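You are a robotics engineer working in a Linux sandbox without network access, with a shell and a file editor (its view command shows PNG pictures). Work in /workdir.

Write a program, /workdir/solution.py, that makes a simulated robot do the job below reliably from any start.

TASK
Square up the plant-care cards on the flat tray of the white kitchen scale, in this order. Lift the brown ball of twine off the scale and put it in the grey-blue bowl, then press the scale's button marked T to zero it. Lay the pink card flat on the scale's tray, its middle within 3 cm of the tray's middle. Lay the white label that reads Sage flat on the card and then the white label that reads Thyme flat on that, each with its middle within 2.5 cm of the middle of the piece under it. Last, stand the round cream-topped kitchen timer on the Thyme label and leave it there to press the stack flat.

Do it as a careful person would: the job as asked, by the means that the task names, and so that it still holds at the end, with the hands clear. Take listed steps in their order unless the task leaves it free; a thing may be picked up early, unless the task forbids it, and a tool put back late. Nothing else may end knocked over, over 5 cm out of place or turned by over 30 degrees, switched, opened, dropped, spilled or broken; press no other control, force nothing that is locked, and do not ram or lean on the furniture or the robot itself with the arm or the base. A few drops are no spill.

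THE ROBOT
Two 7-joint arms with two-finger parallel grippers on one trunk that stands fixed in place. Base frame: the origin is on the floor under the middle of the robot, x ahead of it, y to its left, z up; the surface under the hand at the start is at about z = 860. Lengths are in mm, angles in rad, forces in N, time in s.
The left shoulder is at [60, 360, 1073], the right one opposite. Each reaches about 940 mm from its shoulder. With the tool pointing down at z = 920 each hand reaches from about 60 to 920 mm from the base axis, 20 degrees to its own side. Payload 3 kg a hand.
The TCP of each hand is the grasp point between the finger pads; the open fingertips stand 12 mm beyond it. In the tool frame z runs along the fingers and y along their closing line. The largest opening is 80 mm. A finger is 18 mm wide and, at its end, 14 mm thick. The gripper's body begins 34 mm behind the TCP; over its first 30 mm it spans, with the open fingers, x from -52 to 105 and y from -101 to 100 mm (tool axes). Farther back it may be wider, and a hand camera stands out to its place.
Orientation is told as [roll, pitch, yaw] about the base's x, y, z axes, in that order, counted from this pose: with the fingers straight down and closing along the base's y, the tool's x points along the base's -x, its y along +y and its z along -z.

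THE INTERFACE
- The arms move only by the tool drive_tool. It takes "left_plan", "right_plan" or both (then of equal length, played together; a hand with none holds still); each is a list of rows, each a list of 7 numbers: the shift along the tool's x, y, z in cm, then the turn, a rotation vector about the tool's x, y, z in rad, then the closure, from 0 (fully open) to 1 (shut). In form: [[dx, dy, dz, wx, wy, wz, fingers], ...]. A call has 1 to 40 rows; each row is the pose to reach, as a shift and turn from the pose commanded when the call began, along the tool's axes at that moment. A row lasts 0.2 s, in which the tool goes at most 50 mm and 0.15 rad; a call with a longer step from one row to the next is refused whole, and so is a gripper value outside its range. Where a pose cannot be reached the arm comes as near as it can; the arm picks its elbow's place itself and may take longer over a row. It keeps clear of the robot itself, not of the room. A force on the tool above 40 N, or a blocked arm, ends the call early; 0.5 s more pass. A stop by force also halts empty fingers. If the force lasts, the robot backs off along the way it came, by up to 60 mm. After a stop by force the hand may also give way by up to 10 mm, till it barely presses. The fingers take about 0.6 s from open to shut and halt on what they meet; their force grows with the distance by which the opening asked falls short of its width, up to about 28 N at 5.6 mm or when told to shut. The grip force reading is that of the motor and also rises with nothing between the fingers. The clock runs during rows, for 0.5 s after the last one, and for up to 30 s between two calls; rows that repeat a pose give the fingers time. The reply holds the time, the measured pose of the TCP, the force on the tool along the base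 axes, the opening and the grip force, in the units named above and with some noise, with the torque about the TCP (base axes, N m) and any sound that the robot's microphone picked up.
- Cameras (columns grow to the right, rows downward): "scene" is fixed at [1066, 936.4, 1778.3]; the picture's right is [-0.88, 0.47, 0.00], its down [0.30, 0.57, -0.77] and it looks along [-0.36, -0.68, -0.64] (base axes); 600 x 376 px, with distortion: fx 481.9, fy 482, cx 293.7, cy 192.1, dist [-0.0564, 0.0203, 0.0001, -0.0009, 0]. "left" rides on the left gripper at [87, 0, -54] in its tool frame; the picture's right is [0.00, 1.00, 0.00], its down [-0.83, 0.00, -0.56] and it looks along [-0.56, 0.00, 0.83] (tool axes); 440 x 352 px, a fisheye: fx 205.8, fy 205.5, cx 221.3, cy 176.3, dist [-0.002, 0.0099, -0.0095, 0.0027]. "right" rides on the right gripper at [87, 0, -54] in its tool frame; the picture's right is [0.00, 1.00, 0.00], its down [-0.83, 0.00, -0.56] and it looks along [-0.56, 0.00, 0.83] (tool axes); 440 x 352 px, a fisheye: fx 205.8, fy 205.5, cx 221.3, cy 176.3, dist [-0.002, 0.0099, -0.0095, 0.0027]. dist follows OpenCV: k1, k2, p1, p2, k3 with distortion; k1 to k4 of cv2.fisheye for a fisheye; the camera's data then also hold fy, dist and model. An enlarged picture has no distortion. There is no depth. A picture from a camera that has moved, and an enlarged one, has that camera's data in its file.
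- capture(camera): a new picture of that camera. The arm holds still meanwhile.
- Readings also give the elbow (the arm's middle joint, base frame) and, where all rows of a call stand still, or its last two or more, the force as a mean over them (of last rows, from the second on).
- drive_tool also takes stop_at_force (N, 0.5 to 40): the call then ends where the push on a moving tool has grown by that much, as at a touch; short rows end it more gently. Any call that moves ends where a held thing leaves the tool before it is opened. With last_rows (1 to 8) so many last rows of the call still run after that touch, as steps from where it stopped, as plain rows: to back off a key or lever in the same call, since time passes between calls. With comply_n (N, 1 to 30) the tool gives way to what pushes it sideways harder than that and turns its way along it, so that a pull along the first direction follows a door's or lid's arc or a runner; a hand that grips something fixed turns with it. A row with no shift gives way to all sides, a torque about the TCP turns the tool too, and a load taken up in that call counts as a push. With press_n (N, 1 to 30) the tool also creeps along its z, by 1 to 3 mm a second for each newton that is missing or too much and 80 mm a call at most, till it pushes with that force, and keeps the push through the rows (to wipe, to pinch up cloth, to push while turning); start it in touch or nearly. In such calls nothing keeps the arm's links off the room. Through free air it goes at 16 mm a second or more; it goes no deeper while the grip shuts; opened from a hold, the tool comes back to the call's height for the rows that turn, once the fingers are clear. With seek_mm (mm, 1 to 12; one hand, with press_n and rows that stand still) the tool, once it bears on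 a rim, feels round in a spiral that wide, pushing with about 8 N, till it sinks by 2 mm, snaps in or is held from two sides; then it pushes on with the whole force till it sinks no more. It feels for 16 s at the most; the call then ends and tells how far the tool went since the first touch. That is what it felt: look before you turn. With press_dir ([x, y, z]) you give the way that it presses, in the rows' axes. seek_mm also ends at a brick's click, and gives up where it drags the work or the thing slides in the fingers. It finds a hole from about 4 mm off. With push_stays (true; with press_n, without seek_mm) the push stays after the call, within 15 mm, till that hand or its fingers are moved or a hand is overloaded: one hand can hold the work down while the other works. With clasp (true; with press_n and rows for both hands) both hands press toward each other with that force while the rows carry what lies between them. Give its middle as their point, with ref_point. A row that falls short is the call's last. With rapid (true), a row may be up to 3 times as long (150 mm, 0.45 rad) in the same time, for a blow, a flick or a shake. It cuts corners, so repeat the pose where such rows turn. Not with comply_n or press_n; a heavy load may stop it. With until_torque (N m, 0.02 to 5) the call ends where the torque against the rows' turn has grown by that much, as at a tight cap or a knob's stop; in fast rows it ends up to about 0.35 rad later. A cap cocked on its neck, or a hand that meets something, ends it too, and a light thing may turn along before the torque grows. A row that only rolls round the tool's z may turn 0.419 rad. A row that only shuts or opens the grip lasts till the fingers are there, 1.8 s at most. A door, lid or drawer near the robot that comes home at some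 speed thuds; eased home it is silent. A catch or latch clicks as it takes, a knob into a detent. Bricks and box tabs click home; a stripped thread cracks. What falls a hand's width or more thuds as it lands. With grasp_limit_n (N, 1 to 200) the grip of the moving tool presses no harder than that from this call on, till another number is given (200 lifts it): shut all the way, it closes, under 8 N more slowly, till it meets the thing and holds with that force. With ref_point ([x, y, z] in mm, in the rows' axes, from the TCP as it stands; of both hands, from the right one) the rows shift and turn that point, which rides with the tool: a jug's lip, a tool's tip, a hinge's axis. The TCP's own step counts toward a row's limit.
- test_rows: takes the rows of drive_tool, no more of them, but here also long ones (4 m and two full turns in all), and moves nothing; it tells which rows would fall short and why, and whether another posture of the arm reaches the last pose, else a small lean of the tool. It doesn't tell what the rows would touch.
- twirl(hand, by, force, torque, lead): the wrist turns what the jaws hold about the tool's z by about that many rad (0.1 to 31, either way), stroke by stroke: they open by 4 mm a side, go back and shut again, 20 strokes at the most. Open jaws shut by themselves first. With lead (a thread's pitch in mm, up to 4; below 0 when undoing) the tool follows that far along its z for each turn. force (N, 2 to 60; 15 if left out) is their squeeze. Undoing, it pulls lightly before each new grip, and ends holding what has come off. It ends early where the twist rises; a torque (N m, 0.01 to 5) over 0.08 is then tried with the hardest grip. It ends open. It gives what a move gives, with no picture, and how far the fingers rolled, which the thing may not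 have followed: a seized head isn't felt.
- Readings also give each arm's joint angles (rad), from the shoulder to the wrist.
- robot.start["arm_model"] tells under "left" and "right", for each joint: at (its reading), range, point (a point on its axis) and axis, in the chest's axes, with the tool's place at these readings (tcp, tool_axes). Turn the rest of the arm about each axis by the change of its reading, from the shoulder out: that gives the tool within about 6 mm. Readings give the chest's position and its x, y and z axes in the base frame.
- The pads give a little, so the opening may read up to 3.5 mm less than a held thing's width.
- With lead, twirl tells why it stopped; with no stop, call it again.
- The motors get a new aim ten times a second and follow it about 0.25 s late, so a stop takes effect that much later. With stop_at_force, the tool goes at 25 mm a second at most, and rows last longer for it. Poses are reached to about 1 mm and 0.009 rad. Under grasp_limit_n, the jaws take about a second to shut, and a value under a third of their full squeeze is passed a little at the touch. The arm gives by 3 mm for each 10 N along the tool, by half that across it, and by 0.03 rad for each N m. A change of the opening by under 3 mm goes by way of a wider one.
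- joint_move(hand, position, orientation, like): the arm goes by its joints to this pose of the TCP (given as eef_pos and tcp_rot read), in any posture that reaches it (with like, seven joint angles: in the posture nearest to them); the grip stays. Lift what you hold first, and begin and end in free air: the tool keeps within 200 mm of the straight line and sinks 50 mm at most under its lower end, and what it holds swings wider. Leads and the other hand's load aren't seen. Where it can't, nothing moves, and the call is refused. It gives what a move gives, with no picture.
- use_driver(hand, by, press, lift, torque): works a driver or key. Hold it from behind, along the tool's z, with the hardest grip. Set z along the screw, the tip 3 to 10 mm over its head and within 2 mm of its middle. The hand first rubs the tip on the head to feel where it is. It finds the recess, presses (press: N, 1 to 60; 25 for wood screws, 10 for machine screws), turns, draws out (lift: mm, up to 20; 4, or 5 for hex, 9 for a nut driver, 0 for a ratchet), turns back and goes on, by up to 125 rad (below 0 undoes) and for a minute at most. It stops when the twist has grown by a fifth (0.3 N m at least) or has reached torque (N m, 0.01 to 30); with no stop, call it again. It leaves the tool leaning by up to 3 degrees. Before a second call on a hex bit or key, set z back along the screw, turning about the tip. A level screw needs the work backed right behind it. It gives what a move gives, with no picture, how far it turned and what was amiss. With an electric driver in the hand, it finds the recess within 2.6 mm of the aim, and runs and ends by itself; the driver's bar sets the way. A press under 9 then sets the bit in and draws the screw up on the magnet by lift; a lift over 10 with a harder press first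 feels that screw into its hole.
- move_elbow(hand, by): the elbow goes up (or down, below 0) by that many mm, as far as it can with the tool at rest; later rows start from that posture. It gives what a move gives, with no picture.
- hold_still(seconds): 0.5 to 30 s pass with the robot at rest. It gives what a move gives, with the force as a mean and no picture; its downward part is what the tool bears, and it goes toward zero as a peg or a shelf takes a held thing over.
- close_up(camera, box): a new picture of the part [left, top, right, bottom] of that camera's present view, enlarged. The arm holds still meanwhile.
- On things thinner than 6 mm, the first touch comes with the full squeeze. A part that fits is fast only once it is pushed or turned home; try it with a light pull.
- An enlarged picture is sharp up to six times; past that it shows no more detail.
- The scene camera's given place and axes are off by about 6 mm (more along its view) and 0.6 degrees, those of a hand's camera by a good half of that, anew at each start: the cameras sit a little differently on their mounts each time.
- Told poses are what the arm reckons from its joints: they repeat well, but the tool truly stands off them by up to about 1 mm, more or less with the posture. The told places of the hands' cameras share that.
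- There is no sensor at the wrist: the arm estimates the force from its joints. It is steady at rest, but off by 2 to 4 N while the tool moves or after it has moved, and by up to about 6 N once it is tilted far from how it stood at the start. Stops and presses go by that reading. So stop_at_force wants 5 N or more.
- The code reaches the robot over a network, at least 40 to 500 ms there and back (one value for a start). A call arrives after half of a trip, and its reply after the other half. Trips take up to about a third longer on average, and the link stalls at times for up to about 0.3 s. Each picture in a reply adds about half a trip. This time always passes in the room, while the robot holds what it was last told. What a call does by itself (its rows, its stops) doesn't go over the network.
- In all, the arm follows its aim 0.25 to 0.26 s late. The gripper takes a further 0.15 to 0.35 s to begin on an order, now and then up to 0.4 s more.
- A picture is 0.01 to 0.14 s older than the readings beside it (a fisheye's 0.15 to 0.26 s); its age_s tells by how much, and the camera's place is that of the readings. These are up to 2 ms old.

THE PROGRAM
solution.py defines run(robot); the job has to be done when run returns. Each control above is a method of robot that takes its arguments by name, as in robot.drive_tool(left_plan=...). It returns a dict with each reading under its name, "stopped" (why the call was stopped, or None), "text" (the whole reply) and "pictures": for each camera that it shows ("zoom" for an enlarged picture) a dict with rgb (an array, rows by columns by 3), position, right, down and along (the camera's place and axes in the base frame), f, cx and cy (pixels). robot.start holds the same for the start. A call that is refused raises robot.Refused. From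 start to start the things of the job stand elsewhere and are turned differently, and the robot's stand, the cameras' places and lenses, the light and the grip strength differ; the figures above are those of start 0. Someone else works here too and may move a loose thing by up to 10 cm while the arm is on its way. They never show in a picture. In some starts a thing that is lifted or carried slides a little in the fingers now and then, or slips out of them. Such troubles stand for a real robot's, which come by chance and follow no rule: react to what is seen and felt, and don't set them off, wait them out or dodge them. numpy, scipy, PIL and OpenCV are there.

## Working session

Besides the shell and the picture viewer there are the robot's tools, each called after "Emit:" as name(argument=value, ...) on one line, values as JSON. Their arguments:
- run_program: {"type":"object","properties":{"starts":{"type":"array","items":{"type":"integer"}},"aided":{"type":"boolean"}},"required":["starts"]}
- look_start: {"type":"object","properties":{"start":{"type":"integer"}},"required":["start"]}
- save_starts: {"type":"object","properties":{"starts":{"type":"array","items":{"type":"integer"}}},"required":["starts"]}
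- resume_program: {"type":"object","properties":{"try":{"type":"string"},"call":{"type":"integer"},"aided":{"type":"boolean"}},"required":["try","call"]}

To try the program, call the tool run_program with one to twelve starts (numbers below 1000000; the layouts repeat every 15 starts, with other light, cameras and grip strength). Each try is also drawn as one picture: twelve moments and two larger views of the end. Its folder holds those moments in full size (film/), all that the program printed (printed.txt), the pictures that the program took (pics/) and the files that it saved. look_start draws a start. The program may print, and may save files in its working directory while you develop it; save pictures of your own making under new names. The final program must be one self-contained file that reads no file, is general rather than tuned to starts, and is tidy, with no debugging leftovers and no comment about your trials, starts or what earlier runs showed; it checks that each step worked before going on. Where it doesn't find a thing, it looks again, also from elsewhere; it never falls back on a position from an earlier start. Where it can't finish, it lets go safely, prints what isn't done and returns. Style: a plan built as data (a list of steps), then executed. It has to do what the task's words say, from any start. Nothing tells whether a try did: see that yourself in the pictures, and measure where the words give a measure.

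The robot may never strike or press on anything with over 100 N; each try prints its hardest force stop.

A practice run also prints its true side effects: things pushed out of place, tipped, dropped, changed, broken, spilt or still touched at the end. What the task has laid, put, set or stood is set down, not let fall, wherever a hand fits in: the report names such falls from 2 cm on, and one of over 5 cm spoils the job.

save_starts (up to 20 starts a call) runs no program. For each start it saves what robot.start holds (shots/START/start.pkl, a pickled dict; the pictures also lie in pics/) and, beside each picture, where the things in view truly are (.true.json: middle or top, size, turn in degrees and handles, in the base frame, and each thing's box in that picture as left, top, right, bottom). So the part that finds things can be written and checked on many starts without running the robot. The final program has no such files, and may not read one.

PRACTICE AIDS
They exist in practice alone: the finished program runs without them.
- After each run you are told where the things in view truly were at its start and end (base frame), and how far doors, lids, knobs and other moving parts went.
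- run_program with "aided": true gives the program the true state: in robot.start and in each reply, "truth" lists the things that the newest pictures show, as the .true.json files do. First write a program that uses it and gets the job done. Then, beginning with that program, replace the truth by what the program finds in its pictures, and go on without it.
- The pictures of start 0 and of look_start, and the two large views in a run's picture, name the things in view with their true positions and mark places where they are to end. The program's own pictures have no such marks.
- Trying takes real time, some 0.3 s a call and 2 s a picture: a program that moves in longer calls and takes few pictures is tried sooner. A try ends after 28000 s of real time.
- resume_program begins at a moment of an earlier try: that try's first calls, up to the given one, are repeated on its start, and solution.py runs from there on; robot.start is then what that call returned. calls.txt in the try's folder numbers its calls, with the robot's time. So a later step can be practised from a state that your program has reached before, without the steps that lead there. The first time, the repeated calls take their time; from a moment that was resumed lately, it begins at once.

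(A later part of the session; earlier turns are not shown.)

Emit:
run_program(starts=[0,5,8])

```text
start 0: the program ran to its end; ended at 1385 s after 679 calls; force stops 0; side effects: none; picture: runs/010_start0/film.png
truly, at the start (base frame, mm): ball of twine middle [710.0, -60.0, 913.0], turned -90.0 degrees; soaking bowl middle [805.0, 149.0, 890.0], turned -165.0 degrees; kitchen scale tare button middle [604.0, -115.0, 879.0], slid to -0.0 (shut 0.0, open 2.0); index card middle [695.0, -253.0, 861.0], turned 0.0 degrees; kitchen scale pan top [708.0, -60.0, 878.0], turned -90.0 degrees; sage plant label middle [605.0, 100.0, 861.0], turned 0.0 degrees; thyme plant label middle [691.0, 334.0, 861.0], turned 0.0 degrees; kitchen timer middle [809.0, -301.0, 877.0], turned 170.0 degrees; kitchen scale middle [690.0, -60.0, 869.0], turned -90.0 degrees; dial middle [809.0, -301.0, 908.0], turned to 0.0 degrees (shut 0.0, open 355.0); mini pumpkin middle [911.0, -360.0, 893.0], turned -166.0 degrees; mini pumpkin middle [960.0, -190.0, 893.0], turned -27.0 degrees
truly, at the end (base frame, mm): ball of twine middle [796.0, 151.0, 899.0], turned -73.0 degrees; soaking bowl middle [805.0, 149.0, 890.0], turned -165.0 degrees; kitchen scale tare button middle [604.0, -115.0, 879.0], slid to -0.0 (shut 0.0, open 2.0); index card middle [707.0, -61.0, 879.0], turned -1.0 degrees; kitchen scale pan top [708.0, -60.0, 878.0], turned -90.0 degrees; sage plant label middle [707.0, -60.0, 880.0], turned 89.0 degrees; thyme plant label middle [707.0, -60.0, 882.0], turned 82.0 degrees; kitchen timer middle [700.0, -59.0, 900.0], turned 170.0 degrees; dial middle [700.0, -59.0, 931.0], turned to 0.0 degrees (shut 0.0, open 355.0); kitchen scale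 middle [690.0, -60.0, 869.0], turned -90.0 degrees
truly, parts that move: kitchen scale tare button slides from 0 (shut) to 2 (open) mm: -0 at the start, -0 to 1.5 on the way, -0 at the end; dial turns from 0 (shut) to 355 (open) degrees: 0 at the start, 0 to 0 on the way, 0 at the end; wire vine sprig turns from 0 (shut) to 80 (open) degrees: 0 at the start, 0 to 0 on the way, 0 at the end; wire vine sprig turns from 0 (shut) to 80 (open) degrees: 0 at the start, 0 to 0 on the way, 0 at the end; wire vine sprig turns from 0 (shut) to 80 (open) degrees: 0 at the start, 0 to 0 on the way, 0 at the end; wire vine sprig turns from 0 (shut) to 80 (open) degrees: 0 at the start, 0 to 0 on the way, 0 at the end; wire vine sprig turns from 0 (shut) to 80 (open) degrees: 0 at the start, 0 to 0 on the way, 0 at the end; wire vine sprig turns from 0 (shut) to 80 (open) degrees: 0 at the start, 0 to 0 on the way, 0 at the end
7, 0.68), (701, -52, 0.69), (702, -52, 0.59), (636, -65, 0.38), (735, -70, 0.44), (636, -72, 0.36), (638, -84, 0.4)] cpu 2.7
    inspect timer lead (700.6,-69.5) yaw 0.0 base 878 s 0.74 -> None t 1219.0 cpu 0.0
    inspect timer lead (701.5,-52.3) yaw 0.0 base 878 s 0.69 -> None t 1222.2 cpu 0.0
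    inspect timer lead (636.7,-65.5) yaw 0.0 base 878 s 0.38 -> None t 1225.6 cpu 0.0
    inspect timer lead (735.3,-70.9) yaw 0.0 base 878 s 0.44 -> None t 1229.3 cpu 0.0
While trying to stand the timer on the Thyme label: the timer cannot be found
    inspect timer lead (698.1,-59.1) yaw 0.0 base 878 s 0.00 -> None t 1232.7 cpu 0.0
    leads timer [(700, -69, 0.74), (701, -67, 0.68), (701, -52, 0.69), (702, -52, 0.59), (636, -65, 0.38), (735, -70, 0.44), (636, -72, 0.36), (638, -84, 0.4)] cpu 2.4
    inspect timer lead (700.6,-69.5) yaw 0.0 base 878 s 0.74 -> None t 1238.2 cpu 0.0
    inspect timer lead (701.5,-52.3) yaw 0.0 base 878 s 0.69 -> None t 1241.5 cpu 0.1
    inspect timer lead (636.7,-65.5) yaw 0.0 base 878 s 0.38 -> None t 1245.1 cpu 0.0
    inspect timer lead (735.3,-70.9) yaw 0.0 base 878 s 0.44 -> None t 1248.7 cpu 0.0
    survey [array([ 3.2,  2.4, 10.8,  2.6,  2.4, -0.1]), array([ 1.3, -2.8,  0. , -3. ,  4.7,  0.8])] cpu 0.1
    leads timer [(700, -66, 0.61), (726, -45, 0.44), (727, -52, 0.43), (729, -50, 0.4), (701, -66, 0.38), (726, -122, 0.39), (700, -47, 0.38), (710, -45, 0.37)] cpu 3.1
    inspect timer lead (700.6,-66.9) yaw 0.0 base 878 s 0.61 -> None t 1304.3 cpu 0.0
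    inspect timer lead (726.2,-45.7) yaw 0.0 base 878 s 0.44 -> None t 1307.5 cpu 0.0
    inspect timer lead (726.3,-122.1) yaw 0.0 base 878 s 0.39 -> None t 1311.2 cpu 0.1
    inspect timer lead (700.1,-47.4) yaw 0.0 base 878 s 0.38 -> None t 1314.9 cpu 0.1
    survey [array([ 3.2,  2.4, 10.8,  2.6,  2.4, -0.1]), array([ 1.3, -2.8,  0. , -3. ,  4.7,  0.8])] cpu 0.1
    leads timer [(702, -68, 0.76), (702, -66, 0.73), (702, -52, 0.48), (702, -54, 0.44), (714, -125, 0.46), (711, -122, 0.38), (592, -68, 0.37)] cpu 2.7
    inspect timer lead (703.0,-68.1) yaw 0.0 base 878 s 0.76 -> None t 1369.2 cpu 0.0
    inspect timer lead (702.3,-52.8) yaw 0.0 base 878 s 0.48 -> None t 1372.5 cpu 0.1
    inspect timer lead (714.1,-125.7) yaw 0.0 base 878 s 0.46 -> None t 1376.2 cpu 0.0
    inspect timer lead (592.5,-68.1) yaw 0.0 base 878 s 0.37 -> None t 1380.0 cpu 0.0
While trying to stand the timer on the Thyme label: the timer cannot be found
Not done: stand the timer on the Thyme label

start 5: the program ran to its end; ended at 860 s after 508 calls; force stops 0; side effects: none; picture: runs/010_start5/film.png
truly, at the start (base frame, mm): ball of twine middle [660.0, -60.0, 913.0], turned -90.0 degrees; soaking bowl middle [696.0, 177.0, 890.0], turned 16.0 degrees; kitchen scale tare button middle [554.0, -115.0, 879.0], slid to -0.0 (shut 0.0, open 2.0); index card middle [583.0, -267.0, 861.0], turned 0.0 degrees; kitchen scale pan top [658.0, -60.0, 878.0], turned -90.0 degrees; sage plant label middle [560.0, 121.0, 861.0], turned 0.0 degrees; thyme plant label middle [642.0, 455.0, 861.0], turned 0.0 degrees; kitchen timer middle [709.0, -266.0, 877.0], turned 146.0 degrees; dial middle [709.0, -266.0, 908.0], turned to 0.0 degrees (shut 0.0, open 355.0);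 kitchen scale middle [640.0, -60.0, 869.0], turned -90.0 degrees; mini pumpkin middle [910.0, -190.0, 893.0], turned -27.0 degrees; mini pumpkin middle [861.0, -360.0, 893.0], turned -166.0 degrees
truly, at the end (base frame, mm): ball of twine middle [682.0, 183.0, 900.0], turned -23.0 degrees; soaking bowl middle [696.0, 177.0, 890.0], turned 16.0 degrees; kitchen scale tare button middle [557.0, -82.0, 879.0], slid to -0.0 (shut 0.0, open 2.0); index card middle [646.0, -16.0, 879.0], turned 7.0 degrees; kitchen scale pan top [651.0, -11.0, 878.0], turned -81.0 degrees; sage plant label middle [646.0, -14.0, 880.0], turned 88.0 degrees; thyme plant label middle [646.0, -11.0, 882.0], turned 89.0 degrees; kitchen timer middle [671.0, -135.0, 877.0], turned 141.0 degrees; dial middle [671.0, -135.0, 908.0], turned to 1.0 degrees (shut 0.0, open 355.0); mini pumpkin middle [861.0, -360.0, 893.0], turned -166.0 degrees
truly, parts that move: kitchen scale tare button slides from 0 (shut) to 2 (open) mm: -0 at the start, -0 to 1.5 on the way, -0 at the end; dial turns from 0 (shut) to 355 (open) degrees: 0 at the start, 0 to 4.5 on the way, 1 at the end; wire vine sprig turns from 0 (shut) to 80 (open) degrees: 0 at the start, 0 to 0 on the way, 0 at the end; wire vine sprig turns from 0 (shut) to 80 (open) degrees: 0 at the start, 0 to 0 on the way, 0 at the end; wire vine sprig turns from 0 (shut) to 80 (open) degrees: 0 at the start, 0 to 0 on the way, 0 at the end; wire vine sprig turns from 0 (shut) to 80 (open) degrees: 0 at the start, 0 to 0 on the way, 0 at the end; wire vine sprig turns from 0 (shut) to 80 (open) degrees: 0 at the start, 0 to 0 on the way, 0 at the end; wire vine sprig turns from 0 (shut) to 80 (open) degrees: 0 at the start, 0 to 0 on the way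, 0 at the end
base 860 s 0.96 -> None t 775.4 cpu 0.0
    leads timer [(660, -141, 0.94), (661, -141, 0.89), (666, -138, 0.86), (659, -112, 0.97), (660, -108, 0.92), (686, 178, 0.56), (678, 183, 0.63), (682, 171, 0.66)] cpu 2.9
    inspect timer lead (660.4,-141.1) yaw 0.0 base 878 s 0.94 -> None t 780.9 cpu 0.0
    inspect timer lead (659.4,-112.5) yaw 0.0 base 878 s 0.97 -> None t 783.0 cpu 0.0
    inspect timer lead (686.9,179.0) yaw 0.0 base 860 s 0.56 -> None t 786.6 cpu 0.1
    inspect timer lead (661.5,-6.2) yaw 0.0 base 878 s 0.47 -> (660.6,19.5) yaw 0.0 base 878 s 0.58 t 789.5 cpu 0.1
   ! grip Trouble('the fingers missed the timer')
While trying to stand the timer on the Thyme label: the fingers missed the timer
    inspect timer lead (660.6,19.5) yaw 0.0 base 878 s 0.58 -> None t 804.6 cpu 0.0
    inspect timer lead (661.9,-122.7) yaw 0.0 base 878 s 0.54 -> None t 807.4 cpu 0.0
    inspect timer lead (659.8,-136.4) yaw 0.0 base 878 s 0.68 -> None t 809.5 cpu 0.0
    leads timer [(660, -141, 0.94), (661, -141, 0.89), (666, -138, 0.86), (659, -112, 0.97), (660, -108, 0.92), (686, 178, 0.56), (678, 183, 0.63), (682, 171, 0.66)] cpu 2.3
    inspect timer lead (660.4,-141.1) yaw 0.0 base 878 s 0.94 -> None t 813.8 cpu 0.0
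    inspect timer lead (659.4,-112.5) yaw 0.0 base 878 s 0.97 -> None t 815.8 cpu 0.0
    inspect timer lead (686.9,179.0) yaw 0.0 base 860 s 0.56 -> None t 819.4 cpu 0.1
    inspect timer lead (661.5,-6.2) yaw 0.0 base 878 s 0.47 -> (660.7,19.3) yaw 0.0 base 878 s 0.59 t 822.4 cpu 0.1
   ! grip Trouble('the fingers missed the timer')
While trying to stand the timer on the Thyme label: the fingers missed the timer
    inspect timer lead (660.7,19.3) yaw 0.0 base 878 s 0.59 -> None t 837.4 cpu 0.1
    inspect timer lead (661.6,-122.8) yaw 0.0 base 878 s 0.54 -> None t 840.2 cpu 0.0
    inspect timer lead (659.8,-136.3) yaw 0.0 base 878 s 0.74 -> None t 842.3 cpu 0.0
    leads timer [(660, -141, 0.94), (661, -141, 0.89), (666, -138, 0.86), (659, -112, 0.97), (660, -108, 0.92), (686, 178, 0.56), (678, 183, 0.63), (682, 171, 0.66)] cpu 2.7
    inspect timer lead (660.4,-141.1) yaw 0.0 base 878 s 0.94 -> None t 847.0 cpu 0.0
    inspect timer lead (659.4,-112.5) yaw 0.0 base 878 s 0.97 -> None t 849.0 cpu 0.0
    inspect timer lead (686.9,179.0) yaw 0.0 base 860 s 0.56 -> None t 852.7 cpu 0.1
    inspect timer lead (661.5,-6.2) yaw 0.0 base 878 s 0.47 -> (660.7,19.5) yaw 0.0 base 878 s 0.61 t 855.7 cpu 0.1
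Not done: stand the timer on the Thyme label

start 8: the program ran to its end; ended at 1267 s after 709 calls; force stops 0; side effects: none; picture: runs/010_start8/film.png
truly, at the start (base frame, mm): ball of twine middle [760.0, -60.0, 913.0], turned -90.0 degrees; soaking bowl middle [776.0, 278.0, 890.0], turned -89.0 degrees; kitchen scale tare button middle [654.0, -115.0, 879.0], slid to -0.0 (shut 0.0, open 2.0); index card middle [739.0, -311.0, 861.0], turned 0.0 degrees; kitchen scale pan top [758.0, -60.0, 878.0], turned -90.0 degrees; sage plant label middle [690.0, 120.0, 861.0], turned 0.0 degrees; thyme plant label middle [757.0, 454.0, 861.0], turned 0.0 degrees; kitchen timer middle [773.0, -210.0, 877.0], turned 39.0 degrees; dial middle [773.0, -210.0, 908.0], turned to 0.0 degrees (shut 0.0, open 355.0); kitchen scale middle [740.0, -60.0, 869.0], turned -90.0 degrees; mini pumpkin middle [1010.0, -190.0, 893.0], turned -27.0 degrees; mini pumpkin middle [961.0, -360.0, 893.0], turned -166.0 degrees
truly, at the end (base frame, mm): ball of twine middle [759.0, 281.0, 899.0], turned -65.0 degrees; soaking bowl middle [776.0, 278.0, 890.0], turned -89.0 degrees; kitchen scale tare button middle [654.0, -115.0, 879.0], slid to -0.0 (shut 0.0, open 2.0); index card middle [754.0, -60.0, 879.0], turned 3.0 degrees; kitchen scale pan top [758.0, -60.0, 878.0], turned -90.0 degrees; sage plant label middle [755.0, -61.0, 880.0], turned 84.0 degrees; thyme plant label middle [756.0, -61.0, 882.0], turned 85.0 degrees; kitchen timer middle [747.0, -61.0, 900.0], turned 39.0 degrees; dial middle [747.0, -61.0, 931.0], turned to 0.0 degrees (shut 0.0, open 355.0)
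truly, parts that move: kitchen scale tare button slides from 0 (shut) to 2 (open) mm: -0 at the start, -0 to 1.5 on the way, -0 at the end; dial turns from 0 (shut) to 355 (open) degrees: 0 at the start, 0 to 0 on the way, 0 at the end; wire vine sprig turns from 0 (shut) to 80 (open) degrees: 0 at the start, 0 to 0 on the way, 0 at the end; wire vine sprig turns from 0 (shut) to 80 (open) degrees: 0 at the start, 0 to 0 on the way, 0 at the end; wire vine sprig turns from 0 (shut) to 80 (open) degrees: 0 at the start, 0 to 0 on the way, 0 at the end; wire vine sprig turns from 0 (shut) to 80 (open) degrees: 0 at the start, 0 to 0 on the way, 0 at the end; wire vine sprig turns from 0 (shut) to 80 (open) degrees: 0 at the start, 0 to 0 on the way, 0 at the end; wire vine sprig turns from 0 (shut) to 80 (open) degrees: 0 at the start, 0 to 0 on the way, 0 at the end
lead (770.1,-45.8) yaw 0.0 base 878 s 0.50 -> None t 1132.0 cpu 0.0
    inspect timer lead (769.2,-123.5) yaw 0.0 base 878 s 0.42 -> None t 1134.7 cpu 0.0
    inspect timer lead (745.8,-49.2) yaw 0.0 base 878 s 0.40 -> None t 1137.5 cpu 0.0
While trying to stand the timer on the Thyme label: the timer cannot be found
    inspect timer lead (745.8,-61.3) yaw 0.0 base 878 s 0.00 -> None t 1139.8 cpu 0.0
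    leads timer [(749, -68, 0.71), (750, -68, 0.59), (746, -61, 0.41), (770, -45, 0.5), (772, -44, 0.4), (774, -56, 0.36), (769, -123, 0.42), (745, -49, 0.4)] cpu 2.9
    inspect timer lead (749.2,-68.1) yaw 0.0 base 878 s 0.71 -> None t 1145.1 cpu 0.0
    inspect timer lead (770.1,-45.8) yaw 0.0 base 878 s 0.50 -> None t 1147.4 cpu 0.0
    inspect timer lead (769.2,-123.5) yaw 0.0 base 878 s 0.42 -> None t 1150.1 cpu 0.1
    inspect timer lead (745.8,-49.2) yaw 0.0 base 878 s 0.40 -> None t 1152.8 cpu 0.0
    survey [array([ 0.9, -1.2,  3.9,  0. ,  1.7, -3.1]), array([-1.2, -1.1,  6.1, -7. , -0. ,  2.8])] cpu 0.1
    leads timer [(751, -68, 0.74), (751, -56, 0.67), (751, -70, 0.77), (753, -54, 0.61), (756, 21, 0.42), (755, 23, 0.4), (652, 20, 0.38), (765, -126, 0.38)] cpu 2.3
    inspect timer lead (752.0,-68.7) yaw 0.0 base 878 s 0.74 -> None t 1199.2 cpu 0.0
    inspect timer lead (754.0,-54.9) yaw 0.0 base 878 s 0.61 -> None t 1201.5 cpu 0.0
    inspect timer lead (756.5,21.2) yaw 0.0 base 878 s 0.42 -> None t 1204.2 cpu 0.0
    inspect timer lead (652.4,20.7) yaw 0.0 base 878 s 0.38 -> None t 1206.8 cpu 0.0
    survey [array([ 0.9, -1.2,  3.9,  0. ,  1.7, -3.1]), array([-1.2, -1.1,  6.1, -7. , -0. ,  2.8])] cpu 0.1
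    leads timer [(749, -72, 0.76), (749, -70, 0.72), (748, -54, 0.69), (749, -54, 0.52), (769, -138, 0.4), (774, -63, 0.38), (653, -70, 0.36)] cpu 2.6
    drive right t 1253.2 [ 750.4  -73.9 1017.8] goal [ 752.3  -62.6 1013. ] ang 0.031 gap 80.0 F [-1.1  1.9  2.2]  []
    inspect timer lead (752.3,-62.6) yaw 0.0 base 878 s 0.52 -> None t 1253.2 cpu 0.1
    inspect timer lead (769.9,-138.3) yaw 0.0 base 878 s 0.40 -> None t 1255.8 cpu 0.0
    drive right t 1258.6 [ 771.3 -105.6 1013.7] goal [ 774.1  -63.3 1013. ] ang 0.052 gap 80.0 F [-1.   2.9  1.2]  []
    inspect timer lead (774.1,-63.3) yaw 0.0 base 878 s 0.38 -> None t 1258.6 cpu 0.1
    inspect timer lead (653.2,-70.7) yaw 0.0 base 878 s 0.36 -> None t 1262.3 cpu 0.0
While trying to stand the timer on the Thyme label: the timer cannot be found
Not done: stand the timer on the Thyme label
```

```bash
cd /workdir && head -62 runs/010_start0/printed.txt | cut -c1-200
```

```text
    survey [array([ 3.2,  2.4, 10.8,  2.6,  2.4, -0.1]), array([ 1.3, -2.8,  0. , -3. ,  4.7,  0.8])] cpu 0.8
    leads scale [(688, -60, 0.84), (688, -59, 0.8), (687, -56, 0.68), (688, -56, 0.66), (688, -63, 0.45), (689, -60, 0.41), (652, 147, 0.41), (647, 145, 0.39)] cpu 19.6
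    inspect scale lead (689.0,-60.6) yaw -0.1 base 860 s 0.84 -> (689.7,-59.4) yaw 0.0 base 860 s 0.96 t 68.0 cpu 0.6
    leads timer [(808, -300, 0.99), (809, -300, 0.74), (808, -301, 0.59), (719, -128, 0.44), (730, -124, 0.41), (714, -126, 0.36), (632, -32, 0.38), (631, -41, 0.36)] cpu 2.9
    inspect timer lead (808.5,-300.5) yaw 0.0 base 860 s 0.99 -> (808.3,-300.0) yaw 0.0 base 860 s 0.96 t 76.0 cpu 0.1
    leads bowl [(757, 86, 0.6), (763, 92, 0.5), (776, 154, 0.51), (770, 164, 0.46), (804, 147, 0.45), (650, -499, 0.39)] cpu 1.4
    inspect bowl lead (757.5,86.8) yaw 0.0 base 860 s 0.60 -> None t 86.3 cpu 0.1
    inspect bowl lead (805.2,148.7) yaw 0.0 base 860 s 0.71 -> (805.9,148.7) yaw 0.0 base 860 s 0.84 t 89.9 cpu 0.0
Done: look over the table
    leads ball [(707, -58, 1.0), (707, -58, 1.0), (707, -61, 1.0), (707, -61, 0.97), (708, -60, 0.43)] cpu 2.3
    inspect ball lead (707.8,-58.4) yaw 0.0 base 878 s 1.00 -> (709.4,-59.5) yaw 0.0 base 878 s 0.98 t 96.5 cpu 0.1
    grip ball gap 73.1 f 27.9 at [708.6 -59.3 919.2] t 107.9 cpu 0.0
    touch exp 906.0 at [794.8 151.2 905.6] gap 73.1 t 121.0 cpu 0.0
    inspect ball lead (794.8,151.2) yaw 0.0 base 864 s 0.00 -> (795.5,151.5) yaw 0.0 base 864 s 0.99 t 126.8 cpu 0.0
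Done: put the ball of twine in the bowl
    inspect scale lead (689.7,-59.4) yaw 0.0 base 860 s 0.96 -> (689.6,-59.4) yaw 0.0 base 860 s 0.95 t 136.2 cpu 0.5
    drive right t 146.3 [ 604.2 -114.2  891.2] goal [ 603.9 -114.3  887.3] ang 0.000 gap 0.0 F [0.  0.1 2.6] stopped in row 15 (right hand): the force on the tool changed by as much as was asked; the 
Done: press T to zero the scale
    leads card [(694, -252, 1.0), (694, -252, 1.0), (694, -252, 1.0), (693, -252, 0.92)] cpu 14.3
    inspect card lead (694.6,-252.8) yaw -0.1 base 860 s 1.00 -> (694.8,-252.0) yaw -0.0 base 860 s 1.00 t 165.2 cpu 0.2
    table_edge (569.1,-155.6) yaw -0.3 base 860 s 0.29 cpu 0.5
    inspect card lead (694.8,-252.0) yaw -0.0 base 860 s 1.00 -> (695.1,-252.0) yaw -0.0 base 860 s 1.00 t 174.6 cpu 0.2
    touch exp 873.3 at [ 710.7 -252.6  873.3] gap 30.1 t 183.7 cpu 0.0
    stroke (array([ 710.1, -252.1]), array([ 603.6, -251.6]), 860.0, 0, 0.0) F [ 0.3  1.  -1. ] cpu 0.0
    inspect card lead (620.6,-251.7) yaw -0.0 base 860 s 0.00 -> (626.9,-251.0) yaw -0.4 base 860 s 1.00 t 192.3 cpu 0.2
    touch exp 873.3 at [ 665.3 -251.2  873.1] gap 30.1 t 201.0 cpu 0.0
    stroke (array([ 664.9, -251.2]), array([ 627.7, -251. ]), 860.0, 0, 0.0) F [-0.6  1.  -0.3] cpu 0.0
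    inspect card lead (600.9,-250.9) yaw -0.4 base 860 s 0.00 -> (602.6,-251.0) yaw 0.2 base 860 s 1.00 t 207.2 cpu 0.2
    touch exp 873.3 at [ 640.9 -251.   873.4] gap 30.1 t 215.6 cpu 0.0
    stroke (array([ 640.6, -251.2]), array([ 633.8, -251.2]), 860.0, 0, 0.0) F [-0.7  0.2  0.8] cpu 0.0
    inspect card lead (597.8,-251.0) yaw 0.2 base 860 s 0.00 -> (599.2,-251.0) yaw 0.1 base 860 s 1.00 t 220.9 cpu 0.2
    swing [ 494.7 -233.5  950. ] [1.09, 0.12, -0.39, 2.73, -1.96, 1.41, 1.31] cpu 0.0
    grip card gap 0.9 f 28.3 at [ 549.  -233.8  860.5] t 238.4 cpu 0.0
    swing [499.1 -36.  995.5] [0.69, 0.08, -0.06, 2.17, 0.0, 0.89, 0.63] cpu 0.0
    inspect card lead (603.2,-52.5) yaw 0.1 base 878 s 0.00 -> (603.5,-52.9) yaw -0.3 base 878 s 1.00 t 258.2 cpu 0.2
    touch exp 893.4 at [607.5 -52.5 893.5] gap 29.9 t 267.9 cpu 0.0
    stroke (array([603.5, -52.9]), array([723.3, -60.3]), 878.0, np.float64(-0.062318929255930425), 0.3) F [ 0.9 -1.   1. ] cpu 0.0
    inspect card lead (687.4,-58.1) yaw -0.3 base 878 s 0.00 -> (694.5,-58.3) yaw -0.4 base 878 s 1.00 t 277.2 cpu 0.2
    touch exp 893.4 at [658.9 -55.5 893.4] gap 29.9 t 288.0 cpu 0.0
    stroke (array([654.6, -55.2]), array([671. , -56.5]), 878.0, np.float64(-0.0783889860434609), 0.3) F [ 1.3 -1.2  0.2] cpu 0.0
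    inspect card lead (706.0,-59.2) yaw -0.4 base 878 s 0.00 -> (706.4,-59.8) yaw -0.6 base 878 s 1.00 t 293.8 cpu 0.2
    inspect card lead (706.4,-59.8) yaw -0.6 base 878 s 1.00 -> (706.5,-59.8) yaw -0.7 base 878 s 1.00 t 297.1 cpu 0.2
Done: lay the card on the tray
    leads label [(604, 99, 1.0), (604, 99, 1.0), (604, 99, 0.99), (604, 99, 0.99), (604, 101, 0.93), (604, 100, 0.9), (604, 100, 0.89), (690, 333, 1.0)] cpu 19.1
    inspect Sage lead (604.3,99.5) yaw 90.1 base 860 s 1.00 -> (605.1,99.8) yaw 89.9 base 860 s 1.00 t 325.0 cpu 0.2
    label_grip ((0.0, 0.0), 3.141592653589793, 12.0) cpu 0.0
    touch exp 872.3 at [604.9 100.  872.1] gap 29.5 t 335.8 cpu 0.0
    grip Sage label gap 11.3 f 11.7 at [605.4 100.1 872.2] t 341.8 cpu 0.0
    touch exp 891.3 at [706.3 -60.  891.3] gap 11.3 t 354.3 cpu 0.0
    inspect Sage lead (706.5,-59.8) yaw -180.7 base 878 s 0.00 -> (707.2,-60.1) yaw 179.3 base 878 s 0.99 t 362.3 cpu 0.2
Done: lay the Sage label on the card
    leads label [(604, 99, 1.0), (604, 99, 1.0), (604, 99, 0.99), (604, 99, 0.99), (604, 101, 0.93), (604, 100, 0.9), (604, 100, 0.89), (690, 333, 1.0)] cpu 18.8
    inspect Thyme lead (604.3,99.5) yaw 90.1 base 860 s 1.00 -> None t 385.4 cpu 0.2
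    inspect Thyme lead (690.8,333.1) yaw 90.2 base 860 s 1.00 -> (691.2,334.0) yaw 89.9 base 860 s 1.00 t 391.1 cpu 0.2
    label_grip ((33.5, 21.0), -1.5707963267948966, 38.0) cpu 0.0
    touch exp 872.3 at [670.5 367.7 872.4] gap 56.3 t 400.2 cpu 0.0
    grip Thyme label gap 37.4 f 10.4 at [670.1 367.5 872.2] t 406.3 cpu 0.0
    touch exp 893.3 at [671.5 -76.8 893.3] gap 37.4 t 420.5 cpu 0.0
    inspect Thyme lead (707.2,-60.1) yaw 172.3 base 878 s 0.00 -> (708.0,-60.5) yaw 172.1 base 878 s 0.76 t 431.1 cpu 0.2
Done: lay the Thyme label on the Sage label
    inspect timer lead (808.3,-300.0) yaw 0.0 base 860 s 0.96 -> (808.1,-300.0) yaw 0.0 base 860 s 0.96 t 440.7 cpu 0.0
    grip timer gap 61.6 f 27.9 at [ 807.7 -299.   894.2] t 450.2 cpu 0.0
```

```bash
cd /workdir && grep -v "^    leads" runs/010_start5/printed.txt | head -75 | cut -c1-230
```

```text
    survey [array([-0.7, -0.6, -2.2, -7.6, -4.1,  0.3]), array([ 2.3, -1.5,  4.5, -8. , -0.8, -1.2])] cpu 0.9
    inspect scale lead (640.0,-61.2) yaw -0.1 base 860 s 0.77 -> (640.9,-59.0) yaw 0.1 base 860 s 0.95 t 59.3 cpu 0.6
    inspect timer lead (708.6,-266.0) yaw 0.0 base 860 s 1.00 -> (708.9,-264.8) yaw 0.0 base 860 s 0.98 t 65.8 cpu 0.0
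    inspect bowl lead (695.5,176.6) yaw 0.0 base 860 s 0.99 -> (697.3,176.5) yaw 0.0 base 860 s 0.99 t 73.5 cpu 0.0
Done: look over the table
    inspect ball lead (657.5,-59.2) yaw 0.0 base 878 s 1.00 -> None t 79.3 cpu 0.1
    inspect ball lead (610.8,-84.0) yaw 0.0 base 878 s 1.00 -> (610.8,-84.8) yaw 0.0 base 878 s 0.97 t 81.5 cpu 0.1
    grip ball gap 72.7 f 35.0 at [610.7 -85.1 919.7] t 88.4 cpu 0.0
    drive left t 90.9 [640.6  22.  977. ] goal [685.8 179.9 977. ] ang 0.233 gap 0.0 F [ 0.8  1.1 -0.2] stopped in row 10 (left hand): the held thing left the tool; the commanded pose is now the measured one []
While trying to put the ball of twine in the bowl: the ball slipped out of the fingers
    inspect ball lead (610.8,-84.8) yaw 0.0 base 878 s 0.97 -> None t 92.9 cpu 0.0
    inspect ball lead (574.2,-122.4) yaw 0.0 base 878 s 0.89 -> (577.0,-122.0) yaw 0.0 base 878 s 0.64 t 95.0 cpu 0.1
    drive left t 102.6 [ 577.1 -123.1  922.8] goal [ 576.  -121.9  920.3] ang 0.007 gap 72.0 F [-0.5  1.1  4. ]  ['heard: click']
    grip ball gap 72.0 f 34.7 at [ 577.1 -123.1  922.8] t 102.6 cpu 0.0
    drive left t 106.8 [686.3 180.3 973.8] goal [685.8 179.9 977. ] ang 0.007 gap 72.0 F [-0.1  1.  -2.8]  []
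    touch exp 906.0 at [686.9 179.9 908.8] gap 72.0 t 113.9 cpu 0.0
    inspect ball lead (686.9,179.9) yaw 0.0 base 864 s 0.00 -> None t 118.8 cpu 0.0
    inspect ball lead (681.2,181.6) yaw 0.0 base 860 s 0.62 -> (680.4,178.3) yaw 0.0 base 860 s 0.69 t 120.8 cpu 0.0
Done: put the ball of twine in the bowl
    inspect scale lead (640.9,-59.0) yaw 0.1 base 860 s 0.95 -> (641.2,-59.9) yaw -0.1 base 860 s 0.92 t 127.7 cpu 0.5
    drive right t 137.0 [ 554.7 -114.3  891.4] goal [ 554.7 -114.4  887.3] ang 0.002 gap 0.0 F [ 0.8 -2.2  2.2] stopped in row 15 (right hand): the force on the tool changed by as much as was asked; the commanded pose now lies on 
Done: press T to zero the scale
    inspect card lead (583.2,-266.9) yaw -0.2 base 860 s 1.00 -> (583.3,-266.1) yaw 0.0 base 860 s 1.00 t 156.3 cpu 0.2
    table_edge (519.2,-162.9) yaw 0.0 base 860 s 0.25 cpu 0.7
    inspect card lead (583.3,-266.1) yaw 0.0 base 860 s 1.00 -> (584.1,-265.9) yaw -0.0 base 860 s 1.00 t 163.7 cpu 0.2
    touch exp 873.3 at [ 599.8 -265.6  873.3] gap 30.0 t 172.9 cpu 0.0
    stroke (array([ 599.1, -265.9]), array([ 554.2, -265.9]), 860.0, 0, 0.0) F [ 0.8 -0.7 -2.4] cpu 0.0
    inspect card lead (552.7,-265.9) yaw -0.0 base 860 s 0.00 -> (554.3,-266.1) yaw -1.3 base 860 s 1.00 t 178.8 cpu 0.2
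    touch exp 873.3 at [ 592.4 -266.4  873.5] gap 30.0 t 186.4 cpu 0.0
    stroke (array([ 592.3, -266.1]), array([ 584. , -266.1]), 860.0, 0, 0.0) F [ 1.8 -1.3 -2.4] cpu 0.0
    inspect card lead (548.5,-266.1) yaw -1.3 base 860 s 0.00 -> (547.8,-265.8) yaw -0.5 base 860 s 1.00 t 191.1 cpu 0.2
    swing [ 445.  -248.8  950.5] [0.73, 0.02, 0.04, 2.88, -1.92, 1.49, 1.34] cpu 0.0
    grip card gap 1.0 f 34.8 at [ 499.7 -248.4  860.9] t 207.8 cpu 0.0
    swing [448.6 -35.5 994.7] [0.25, -0.03, 0.45, 2.31, 0.01, 0.86, 0.69] cpu 0.0
    inspect card lead (550.8,-52.7) yaw -0.5 base 878 s 0.00 -> (551.5,-52.6) yaw 0.1 base 878 s 1.00 t 225.8 cpu 0.2
    touch exp 893.4 at [555.7 -53.1 893.6] gap 29.8 t 235.8 cpu 0.0
    stroke (array([551.5, -52.6]), array([671.2, -60.7]), 878.0, np.float64(-0.06794689511594482), 0.3) F [ 0.4 -0.2 -2.4] cpu 0.0
    inspect card lead (635.3,-58.3) yaw 0.1 base 878 s 0.00 -> (652.8,-59.3) yaw -0.6 base 878 s 1.00 t 244.6 cpu 0.2
    inspect card lead (652.8,-59.3) yaw -0.6 base 878 s 1.00 -> (652.6,-59.4) yaw -0.6 base 878 s 1.00 t 246.6 cpu 0.2
Done: lay the card on the tray
    inspect Sage lead (559.5,120.5) yaw 89.9 base 860 s 1.00 -> (560.3,120.8) yaw 89.8 base 860 s 1.00 t 274.6 cpu 0.2
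    label_grip ((33.5, 21.0), -1.5707963267948966, 38.0) cpu 0.0
    touch exp 872.3 at [540.1 154.5 872.4] gap 55.9 t 283.9 cpu 0.0
    grip Sage label gap 37.4 f 9.2 at [538.9 153.9 872.7] t 289.3 cpu 0.0
    touch exp 891.3 at [615.9 -74.6 891.1] gap 37.4 t 300.9 cpu 0.0
    inspect Sage lead (652.6,-59.4) yaw 169.8 base 878 s 0.00 -> (652.5,-59.0) yaw 169.8 base 878 s 1.00 t 310.2 cpu 0.2
Done: lay the Sage label on the card
    inspect Thyme lead (559.5,120.5) yaw 89.9 base 860 s 1.00 -> None t 334.6 cpu 0.2
    inspect Thyme lead (642.1,454.4) yaw 89.6 base 860 s 1.00 -> (642.3,454.8) yaw 89.9 base 860 s 1.00 t 339.3 cpu 0.2
    label_grip ((33.5, 21.0), -1.5707963267948966, 38.0) cpu 0.0
    touch exp 872.3 at [621.8 488.9 872.5] gap 56.4 t 348.5 cpu 0.0
    grip Thyme label gap 37.4 f 9.7 at [621.1 488.3 873.3] t 353.8 cpu 0.0
    drive left t 362.5 [614.9 -74.1 910.4] goal [615.8 -73.8 907.3] ang 0.011 gap 37.4 F [0.5 0.  0.9]  []
    touch exp 893.3 at [616. -74. 893.] gap 37.4 t 367.5 cpu 0.0
    inspect Thyme lead (652.5,-59.0) yaw 169.8 base 878 s 0.00 -> (652.7,-59.3) yaw 169.9 base 878 s 0.96 t 376.6 cpu 0.2
Done: lay the Thyme label on the Sage label
    inspect timer lead (708.9,-264.8) yaw 0.0 base 860 s 0.98 -> (708.9,-265.1) yaw 0.0 base 860 s 0.96 t 384.2 cpu 0.0
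    grip timer gap 61.2 f 35.4 at [ 708.5 -265.7  894.4] t 391.8 cpu 0.0
    drive right t 394.8 [ 661.  -113.5  936.8] goal [642.8 -57.5 933. ] ang 0.008 gap 0.0 F [ 1.3 -0.9 -0.7] stopped in row 12 (right hand): the held thing left the tool; the commanded pose is now the measured one []
While trying to stand the timer on the Thyme label: the timer slipped out of the fingers
    inspect timer lead (708.9,-265.1) yaw 0.0 base 860 s 0.96 -> None t 400.2 cpu 0.0
    inspect timer lead (708.6,-266.0) yaw 0.0 base 860 s 1.00 -> None t 405.0 cpu 0.0
    inspect timer lead (676.7,-128.6) yaw 0.0 base 878 s 0.39 -> None t 407.8 cpu 0.0
    inspect timer lead (661.4,-136.9) yaw 0.0 base 878 s 0.78 -> None t 409.8 cpu 0.0
    inspect timer lead (584.7,21.0) yaw 0.0 base 878 s 0.38 -> None t 412.9 cpu 0.1
    survey [array([-0.7, -0.6, -2.2, -7.6, -4.1,  0.3]), array([ 2.3, -1.5,  4.5, -8. , -0.8, -1.2])] cpu 0.1
    inspect timer lead (652.3,-121.3) yaw 0.0 base 878 s 0.76 -> None t 457.1 cpu 0.0
    inspect timer lead (659.0,-135.9) yaw 0.0 base 878 s 0.88 -> None t 459.1 cpu 0.0
    inspect timer lead (680.2,172.4) yaw 0.0 base 860 s 0.73 -> None t 462.8 cpu 0.1
    inspect timer lead (687.1,194.5) yaw 0.0 base 860 s 0.71 -> None t 464.8 cpu 0.1
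    survey [array([-0.7, -0.6, -2.2, -7.6, -4.1,  0.3]), array([ 2.3, -1.5,  4.5, -8. , -0.8, -1.2])] cpu 0.1
    inspect timer lead (663.7,-139.8) yaw 0.0 base 878 s 1.00 -> None t 511.1 cpu 0.0
    inspect timer lead (663.0,-116.1) yaw 0.0 base 878 s 0.99 -> None t 513.2 cpu 0.0
    inspect timer lead (681.2,184.5) yaw 0.0 base 860 s 0.87 -> None t 516.8 cpu 0.1
    inspect timer lead (688.7,-4.2) yaw 0.0 base 878 s 0.46 -> None t 519.8 cpu 0.0
```

View /workdir/runs/010_start5/film.png

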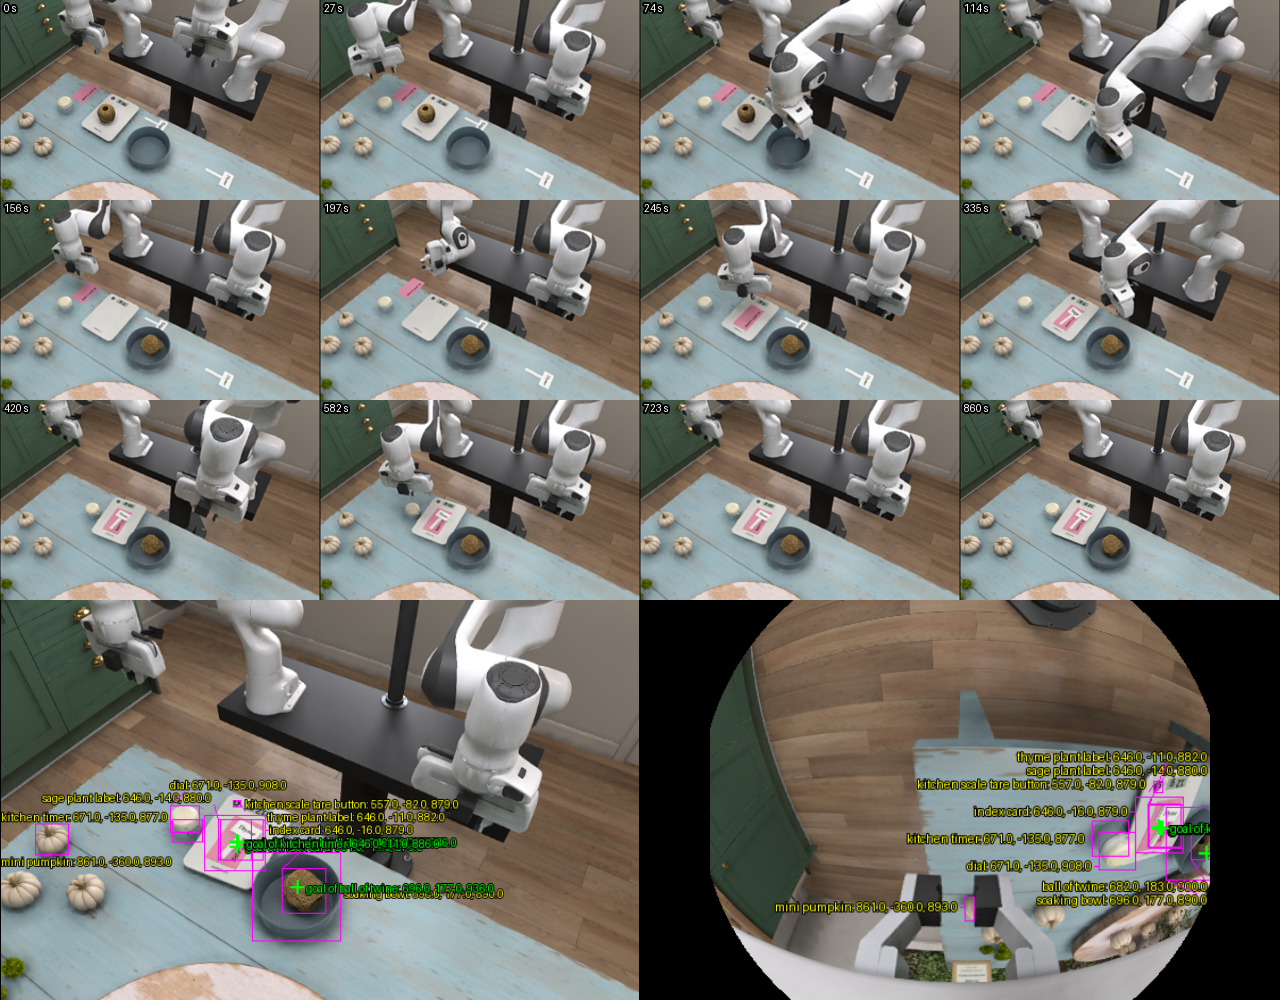

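```bash
cd /workdir; awk '{print}' runs/010_start5/calls.txt | awk 'NR>=20 && NR<=50' | cut -c1-150; echo ...; grep -n "39[0-9]\.\|38[0-9]\." runs/010_start5/calls.txt | cut -c1-150; grep -v "^    leads" runs/010_start8/printed.txt | head -70 | cut -c1-200
```

```text
20 35.2 s capture
21 37.5 s drive_tool
22 37.6 s capture
23 59.3 s drive_tool
24 59.4 s capture
25 59.6 s close_up
26 65.8 s drive_tool
27 65.9 s capture
28 66.1 s close_up
29 70.5 s drive_tool
30 73.5 s drive_tool
31 73.6 s capture
32 73.8 s close_up
33 79.3 s drive_tool
34 79.4 s capture
35 79.6 s close_up
36 81.5 s drive_tool
37 81.6 s capture
38 81.8 s close_up
39 83.4 s drive_tool
40 86.4 s drive_tool
41 88.4 s drive_tool
42 90.9 s drive_tool
43 92.9 s drive_tool
44 93.0 s capture
45 93.2 s close_up
46 95.0 s drive_tool
47 95.2 s capture
48 95.3 s close_up
49 97.7 s drive_tool
50 100.5 s drive_tool
...
178:178 381.4 s drive_tool
179:179 384.2 s drive_tool
180:180 384.3 s capture
181:181 384.5 s close_up
182:182 387.0 s drive_tool
183:183 389.8 s drive_tool
184:184 391.8 s drive_tool
185:185 394.8 s drive_tool
186:186 396.6 s drive_tool
187:187 398.0 s drive_tool
    survey [array([ 0.9, -1.2,  3.9,  0. ,  1.7, -3.1]), array([-1.2, -1.1,  6.1, -7. , -0. ,  2.8])] cpu 0.9
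    inspect scale lead (737.3,-62.7) yaw -0.2 base 860 s 0.71 -> (739.4,-60.5) yaw 0.2 base 860 s 0.94 t 60.5 cpu 0.5
    inspect timer lead (771.6,-211.0) yaw 0.0 base 860 s 1.00 -> (771.9,-210.8) yaw 0.0 base 860 s 0.99 t 66.6 cpu 0.1
    inspect bowl lead (777.6,278.3) yaw 0.0 base 860 s 0.84 -> (777.8,278.4) yaw 0.0 base 860 s 1.00 t 75.0 cpu 0.0
Done: look over the table
    inspect ball lead (758.8,-60.3) yaw 0.0 base 878 s 1.00 -> (760.2,-59.7) yaw 0.0 base 878 s 1.00 t 81.5 cpu 0.1
    grip ball gap 72.9 f 44.7 at [759.6 -59.8 919.6] t 89.9 cpu 0.0
    touch exp 906.0 at [766.4 279.8 908.6] gap 72.7 t 102.1 cpu 0.0
    inspect ball lead (766.4,279.8) yaw 0.0 base 864 s 0.00 -> (759.3,281.5) yaw 0.0 base 864 s 0.99 t 107.2 cpu 0.0
Done: put the ball of twine in the bowl
    inspect scale lead (739.4,-60.5) yaw 0.2 base 860 s 0.94 -> (739.3,-60.6) yaw 0.2 base 860 s 0.94 t 114.5 cpu 0.5
    drive right t 126.0 [ 652.7 -115.9  891.2] goal [ 652.7 -115.8  887.3] ang 0.000 gap 0.0 F [-0.5  0.   4. ] stopped in row 15 (right hand): the force on the tool changed by as much as was asked; t
Done: press T to zero the scale
    inspect card lead (738.3,-311.5) yaw -0.4 base 860 s 1.00 -> (739.0,-311.3) yaw 0.1 base 860 s 1.00 t 144.9 cpu 0.2
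    table_edge (618.8,-185.9) yaw 0.3 base 860 s 0.28 cpu 0.5
    inspect card lead (739.0,-311.3) yaw 0.1 base 860 s 1.00 -> (738.8,-311.1) yaw 0.1 base 860 s 1.00 t 152.5 cpu 0.2
    touch exp 873.3 at [ 777.4 -311.   873.1] gap 29.9 t 162.4 cpu 0.0
    stroke (array([ 776.8, -310.9]), array([ 677. , -311.4]), 860.0, 1.57, 0.0) F [ 0.4  2.2 -1.5] cpu 0.0
    inspect card lead (668.9,-311.4) yaw 0.1 base 860 s 0.00 -> (667.9,-311.5) yaw 2.5 base 860 s 1.00 t 172.4 cpu 0.2
    touch exp 873.3 at [ 706.1 -310.9  873. ] gap 29.9 t 179.9 cpu 0.0
    stroke (array([ 705.9, -311.3]), array([ 680.9, -311.4]), 860.0, 0.4, 0.0) F [1.3 1.4 1.2] cpu 0.0
    inspect card lead (650.4,-311.6) yaw 2.5 base 860 s 0.00 -> (651.4,-312.2) yaw 2.6 base 860 s 1.00 t 185.5 cpu 0.2
    swing [ 544.7 -295.7  950. ] [0.95, 0.15, -0.5, 2.7, -2.21, 1.32, 1.36] cpu 0.0
    grip card gap 0.9 f 44.9 at [ 600.1 -295.7  860.7] t 199.8 cpu 0.0
    swing [546.9 -37.4 994.9] [0.65, 0.19, -0.07, 2.03, 0.02, 0.93, 0.58] cpu 0.0
    inspect card lead (653.1,-53.8) yaw 2.6 base 878 s 0.00 -> (652.9,-54.4) yaw 2.6 base 878 s 1.00 t 218.9 cpu 0.2
    touch exp 893.4 at [656.7 -54.8 893. ] gap 29.9 t 228.2 cpu 0.0
    stroke (array([652.9, -54.4]), array([730.7, -59. ]), 878.0, np.float64(-0.058429932229803014), 0.3) F [-3.   0.8  0.1] cpu 0.0
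    inspect card lead (707.4,-57.6) yaw 2.6 base 878 s 0.00 -> (712.5,-57.6) yaw 2.7 base 878 s 1.00 t 235.6 cpu 0.2
    touch exp 893.4 at [676.3 -55.1 892.9] gap 29.7 t 244.7 cpu 0.0
    stroke (array([672.6, -54.9]), array([728.6, -58.7]), 878.0, np.float64(-0.06611515937484579), 0.3) F [0.7 0.6 1.1] cpu 0.0
    inspect card lead (751.7,-60.2) yaw 2.7 base 878 s 0.00 -> (754.4,-59.7) yaw 3.4 base 878 s 1.00 t 251.4 cpu 0.2
    inspect card lead (754.4,-59.7) yaw 3.4 base 878 s 1.00 -> (754.3,-59.7) yaw 3.4 base 878 s 1.00 t 253.6 cpu 0.2
Done: lay the card on the tray
    inspect Sage lead (689.6,119.1) yaw 89.9 base 860 s 1.00 -> (691.3,120.3) yaw 89.9 base 860 s 1.00 t 283.4 cpu 0.2
    label_grip ((33.5, 21.0), -1.5707963267948966, 38.0) cpu 0.0
    touch exp 872.3 at [671.  153.6 872.4] gap 55.9 t 291.5 cpu 0.0
    grip Sage label gap 37.3 f 10.7 at [670.8 153.8 872.9] t 297.1 cpu 0.0
    touch exp 891.3 at [719.4 -77.5 891.4] gap 37.3 t 309.5 cpu 0.0
    inspect Sage lead (754.3,-59.7) yaw 174.3 base 878 s 0.00 -> (755.9,-60.9) yaw 174.4 base 878 s 1.00 t 319.1 cpu 0.2
Done: lay the Sage label on the card
    inspect Thyme lead (689.6,119.1) yaw 89.9 base 860 s 1.00 -> None t 342.7 cpu 0.3
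    inspect Thyme lead (635.3,-87.5) yaw 269.5 base 878 s 0.49 -> None t 347.2 cpu 0.2
    inspect Thyme lead (757.2,-60.5) yaw 174.8 base 878 s 0.77 -> None t 350.9 cpu 0.2
    inspect Thyme lead (688.5,-54.4) yaw 355.0 base 878 s 0.54 -> None t 354.2 cpu 0.2
    survey [array([ 0.9, -1.2,  3.9,  0. ,  1.7, -3.1]), array([-1.2, -1.1,  6.1, -7. , -0. ,  2.8])] cpu 0.1
    inspect Thyme lead (756.5,-61.3) yaw 174.5 base 878 s 0.90 -> None t 421.2 cpu 0.2
    inspect Thyme lead (689.0,-55.2) yaw 355.1 base 878 s 0.54 -> None t 424.6 cpu 0.2
    inspect Thyme lead (757.7,453.9) yaw 89.4 base 860 s 1.00 -> (757.9,454.4) yaw 89.9 base 860 s 1.00 t 430.4 cpu 0.2
    label_grip ((33.5, 21.0), -1.5707963267948966, 38.0) cpu 0.0
    touch exp 872.3 at [737.1 487.6 872.5] gap 56.4 t 439.1 cpu 0.0
    grip Thyme label gap 37.5 f 9.8 at [737.6 487.8 872.9] t 445.2 cpu 0.0
    touch exp 893.3 at [721.  -78.5 893.5] gap 37.5 t 458.4 cpu 0.0
    inspect Thyme lead (755.9,-60.9) yaw 174.4 base 878 s 0.00 -> (755.7,-62.1) yaw 174.9 base 878 s 0.82 t 468.1 cpu 0.2
Done: lay the Thyme label on the Sage label
    inspect timer lead (771.9,-210.8) yaw 0.0 base 860 s 0.99 -> (771.9,-210.3) yaw 0.0 base 860 s 0.99 t 476.9 cpu 0.1
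    grip timer gap 61.0 f 44.8 at [ 772.4 -210.5  894.8] t 484.5 cpu 0.0
    touch exp 917.0 at [746.1 -61.  917.5] gap 61.0 t 493.0 cpu 0.0
    inspect timer lead (745.8,-61.3) yaw 0.0 base 878 s 0.00 -> None t 498.5 cpu 0.0
    inspect timer lead (771.0,-210.2) yaw 0.0 base 860 s 1.00 -> None t 503.6 cpu 0.0
    inspect timer lead (748.4,-53.5) yaw 0.0 base 878 s 0.60 -> None t 506.7 cpu 0.0
    inspect timer lead (773.2,-25.4) yaw 0.0 base 878 s 0.51 -> None t 509.2 cpu 0.0
    inspect timer lead (654.6,-136.2) yaw 0.0 base 878 s 0.41 -> None t 512.4 cpu 0.0
    survey [array([ 0.9, -1.2,  3.9,  0. ,  1.7, -3.1]), array([-1.2, -1.1,  6.1, -7. , -0. ,  2.8])] cpu 0.1
    inspect timer lead (749.3,-69.2) yaw 0.0 base 878 s 0.69 -> None t 558.8 cpu 0.1
    inspect timer lead (745.3,-49.2) yaw 0.0 base 878 s 0.46 -> None t 561.2 cpu 0.0
    inspect timer lead (771.0,-45.8) yaw 0.0 base 878 s 0.38 -> None t 563.6 cpu 0.0
    inspect timer lead (769.4,-124.1) yaw 0.0 base 878 s 0.40 -> None t 566.3 cpu 0.0
    survey [array([ 0.9, -1.2,  3.9,  0. ,  1.7, -3.1]), array([-1.2, -1.1,  6.1, -7. , -0. ,  2.8])] cpu 0.1
    inspect timer lead (748.5,-57.4) yaw 0.0 base 878 s 0.50 -> None t 612.8 cpu 0.1
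```

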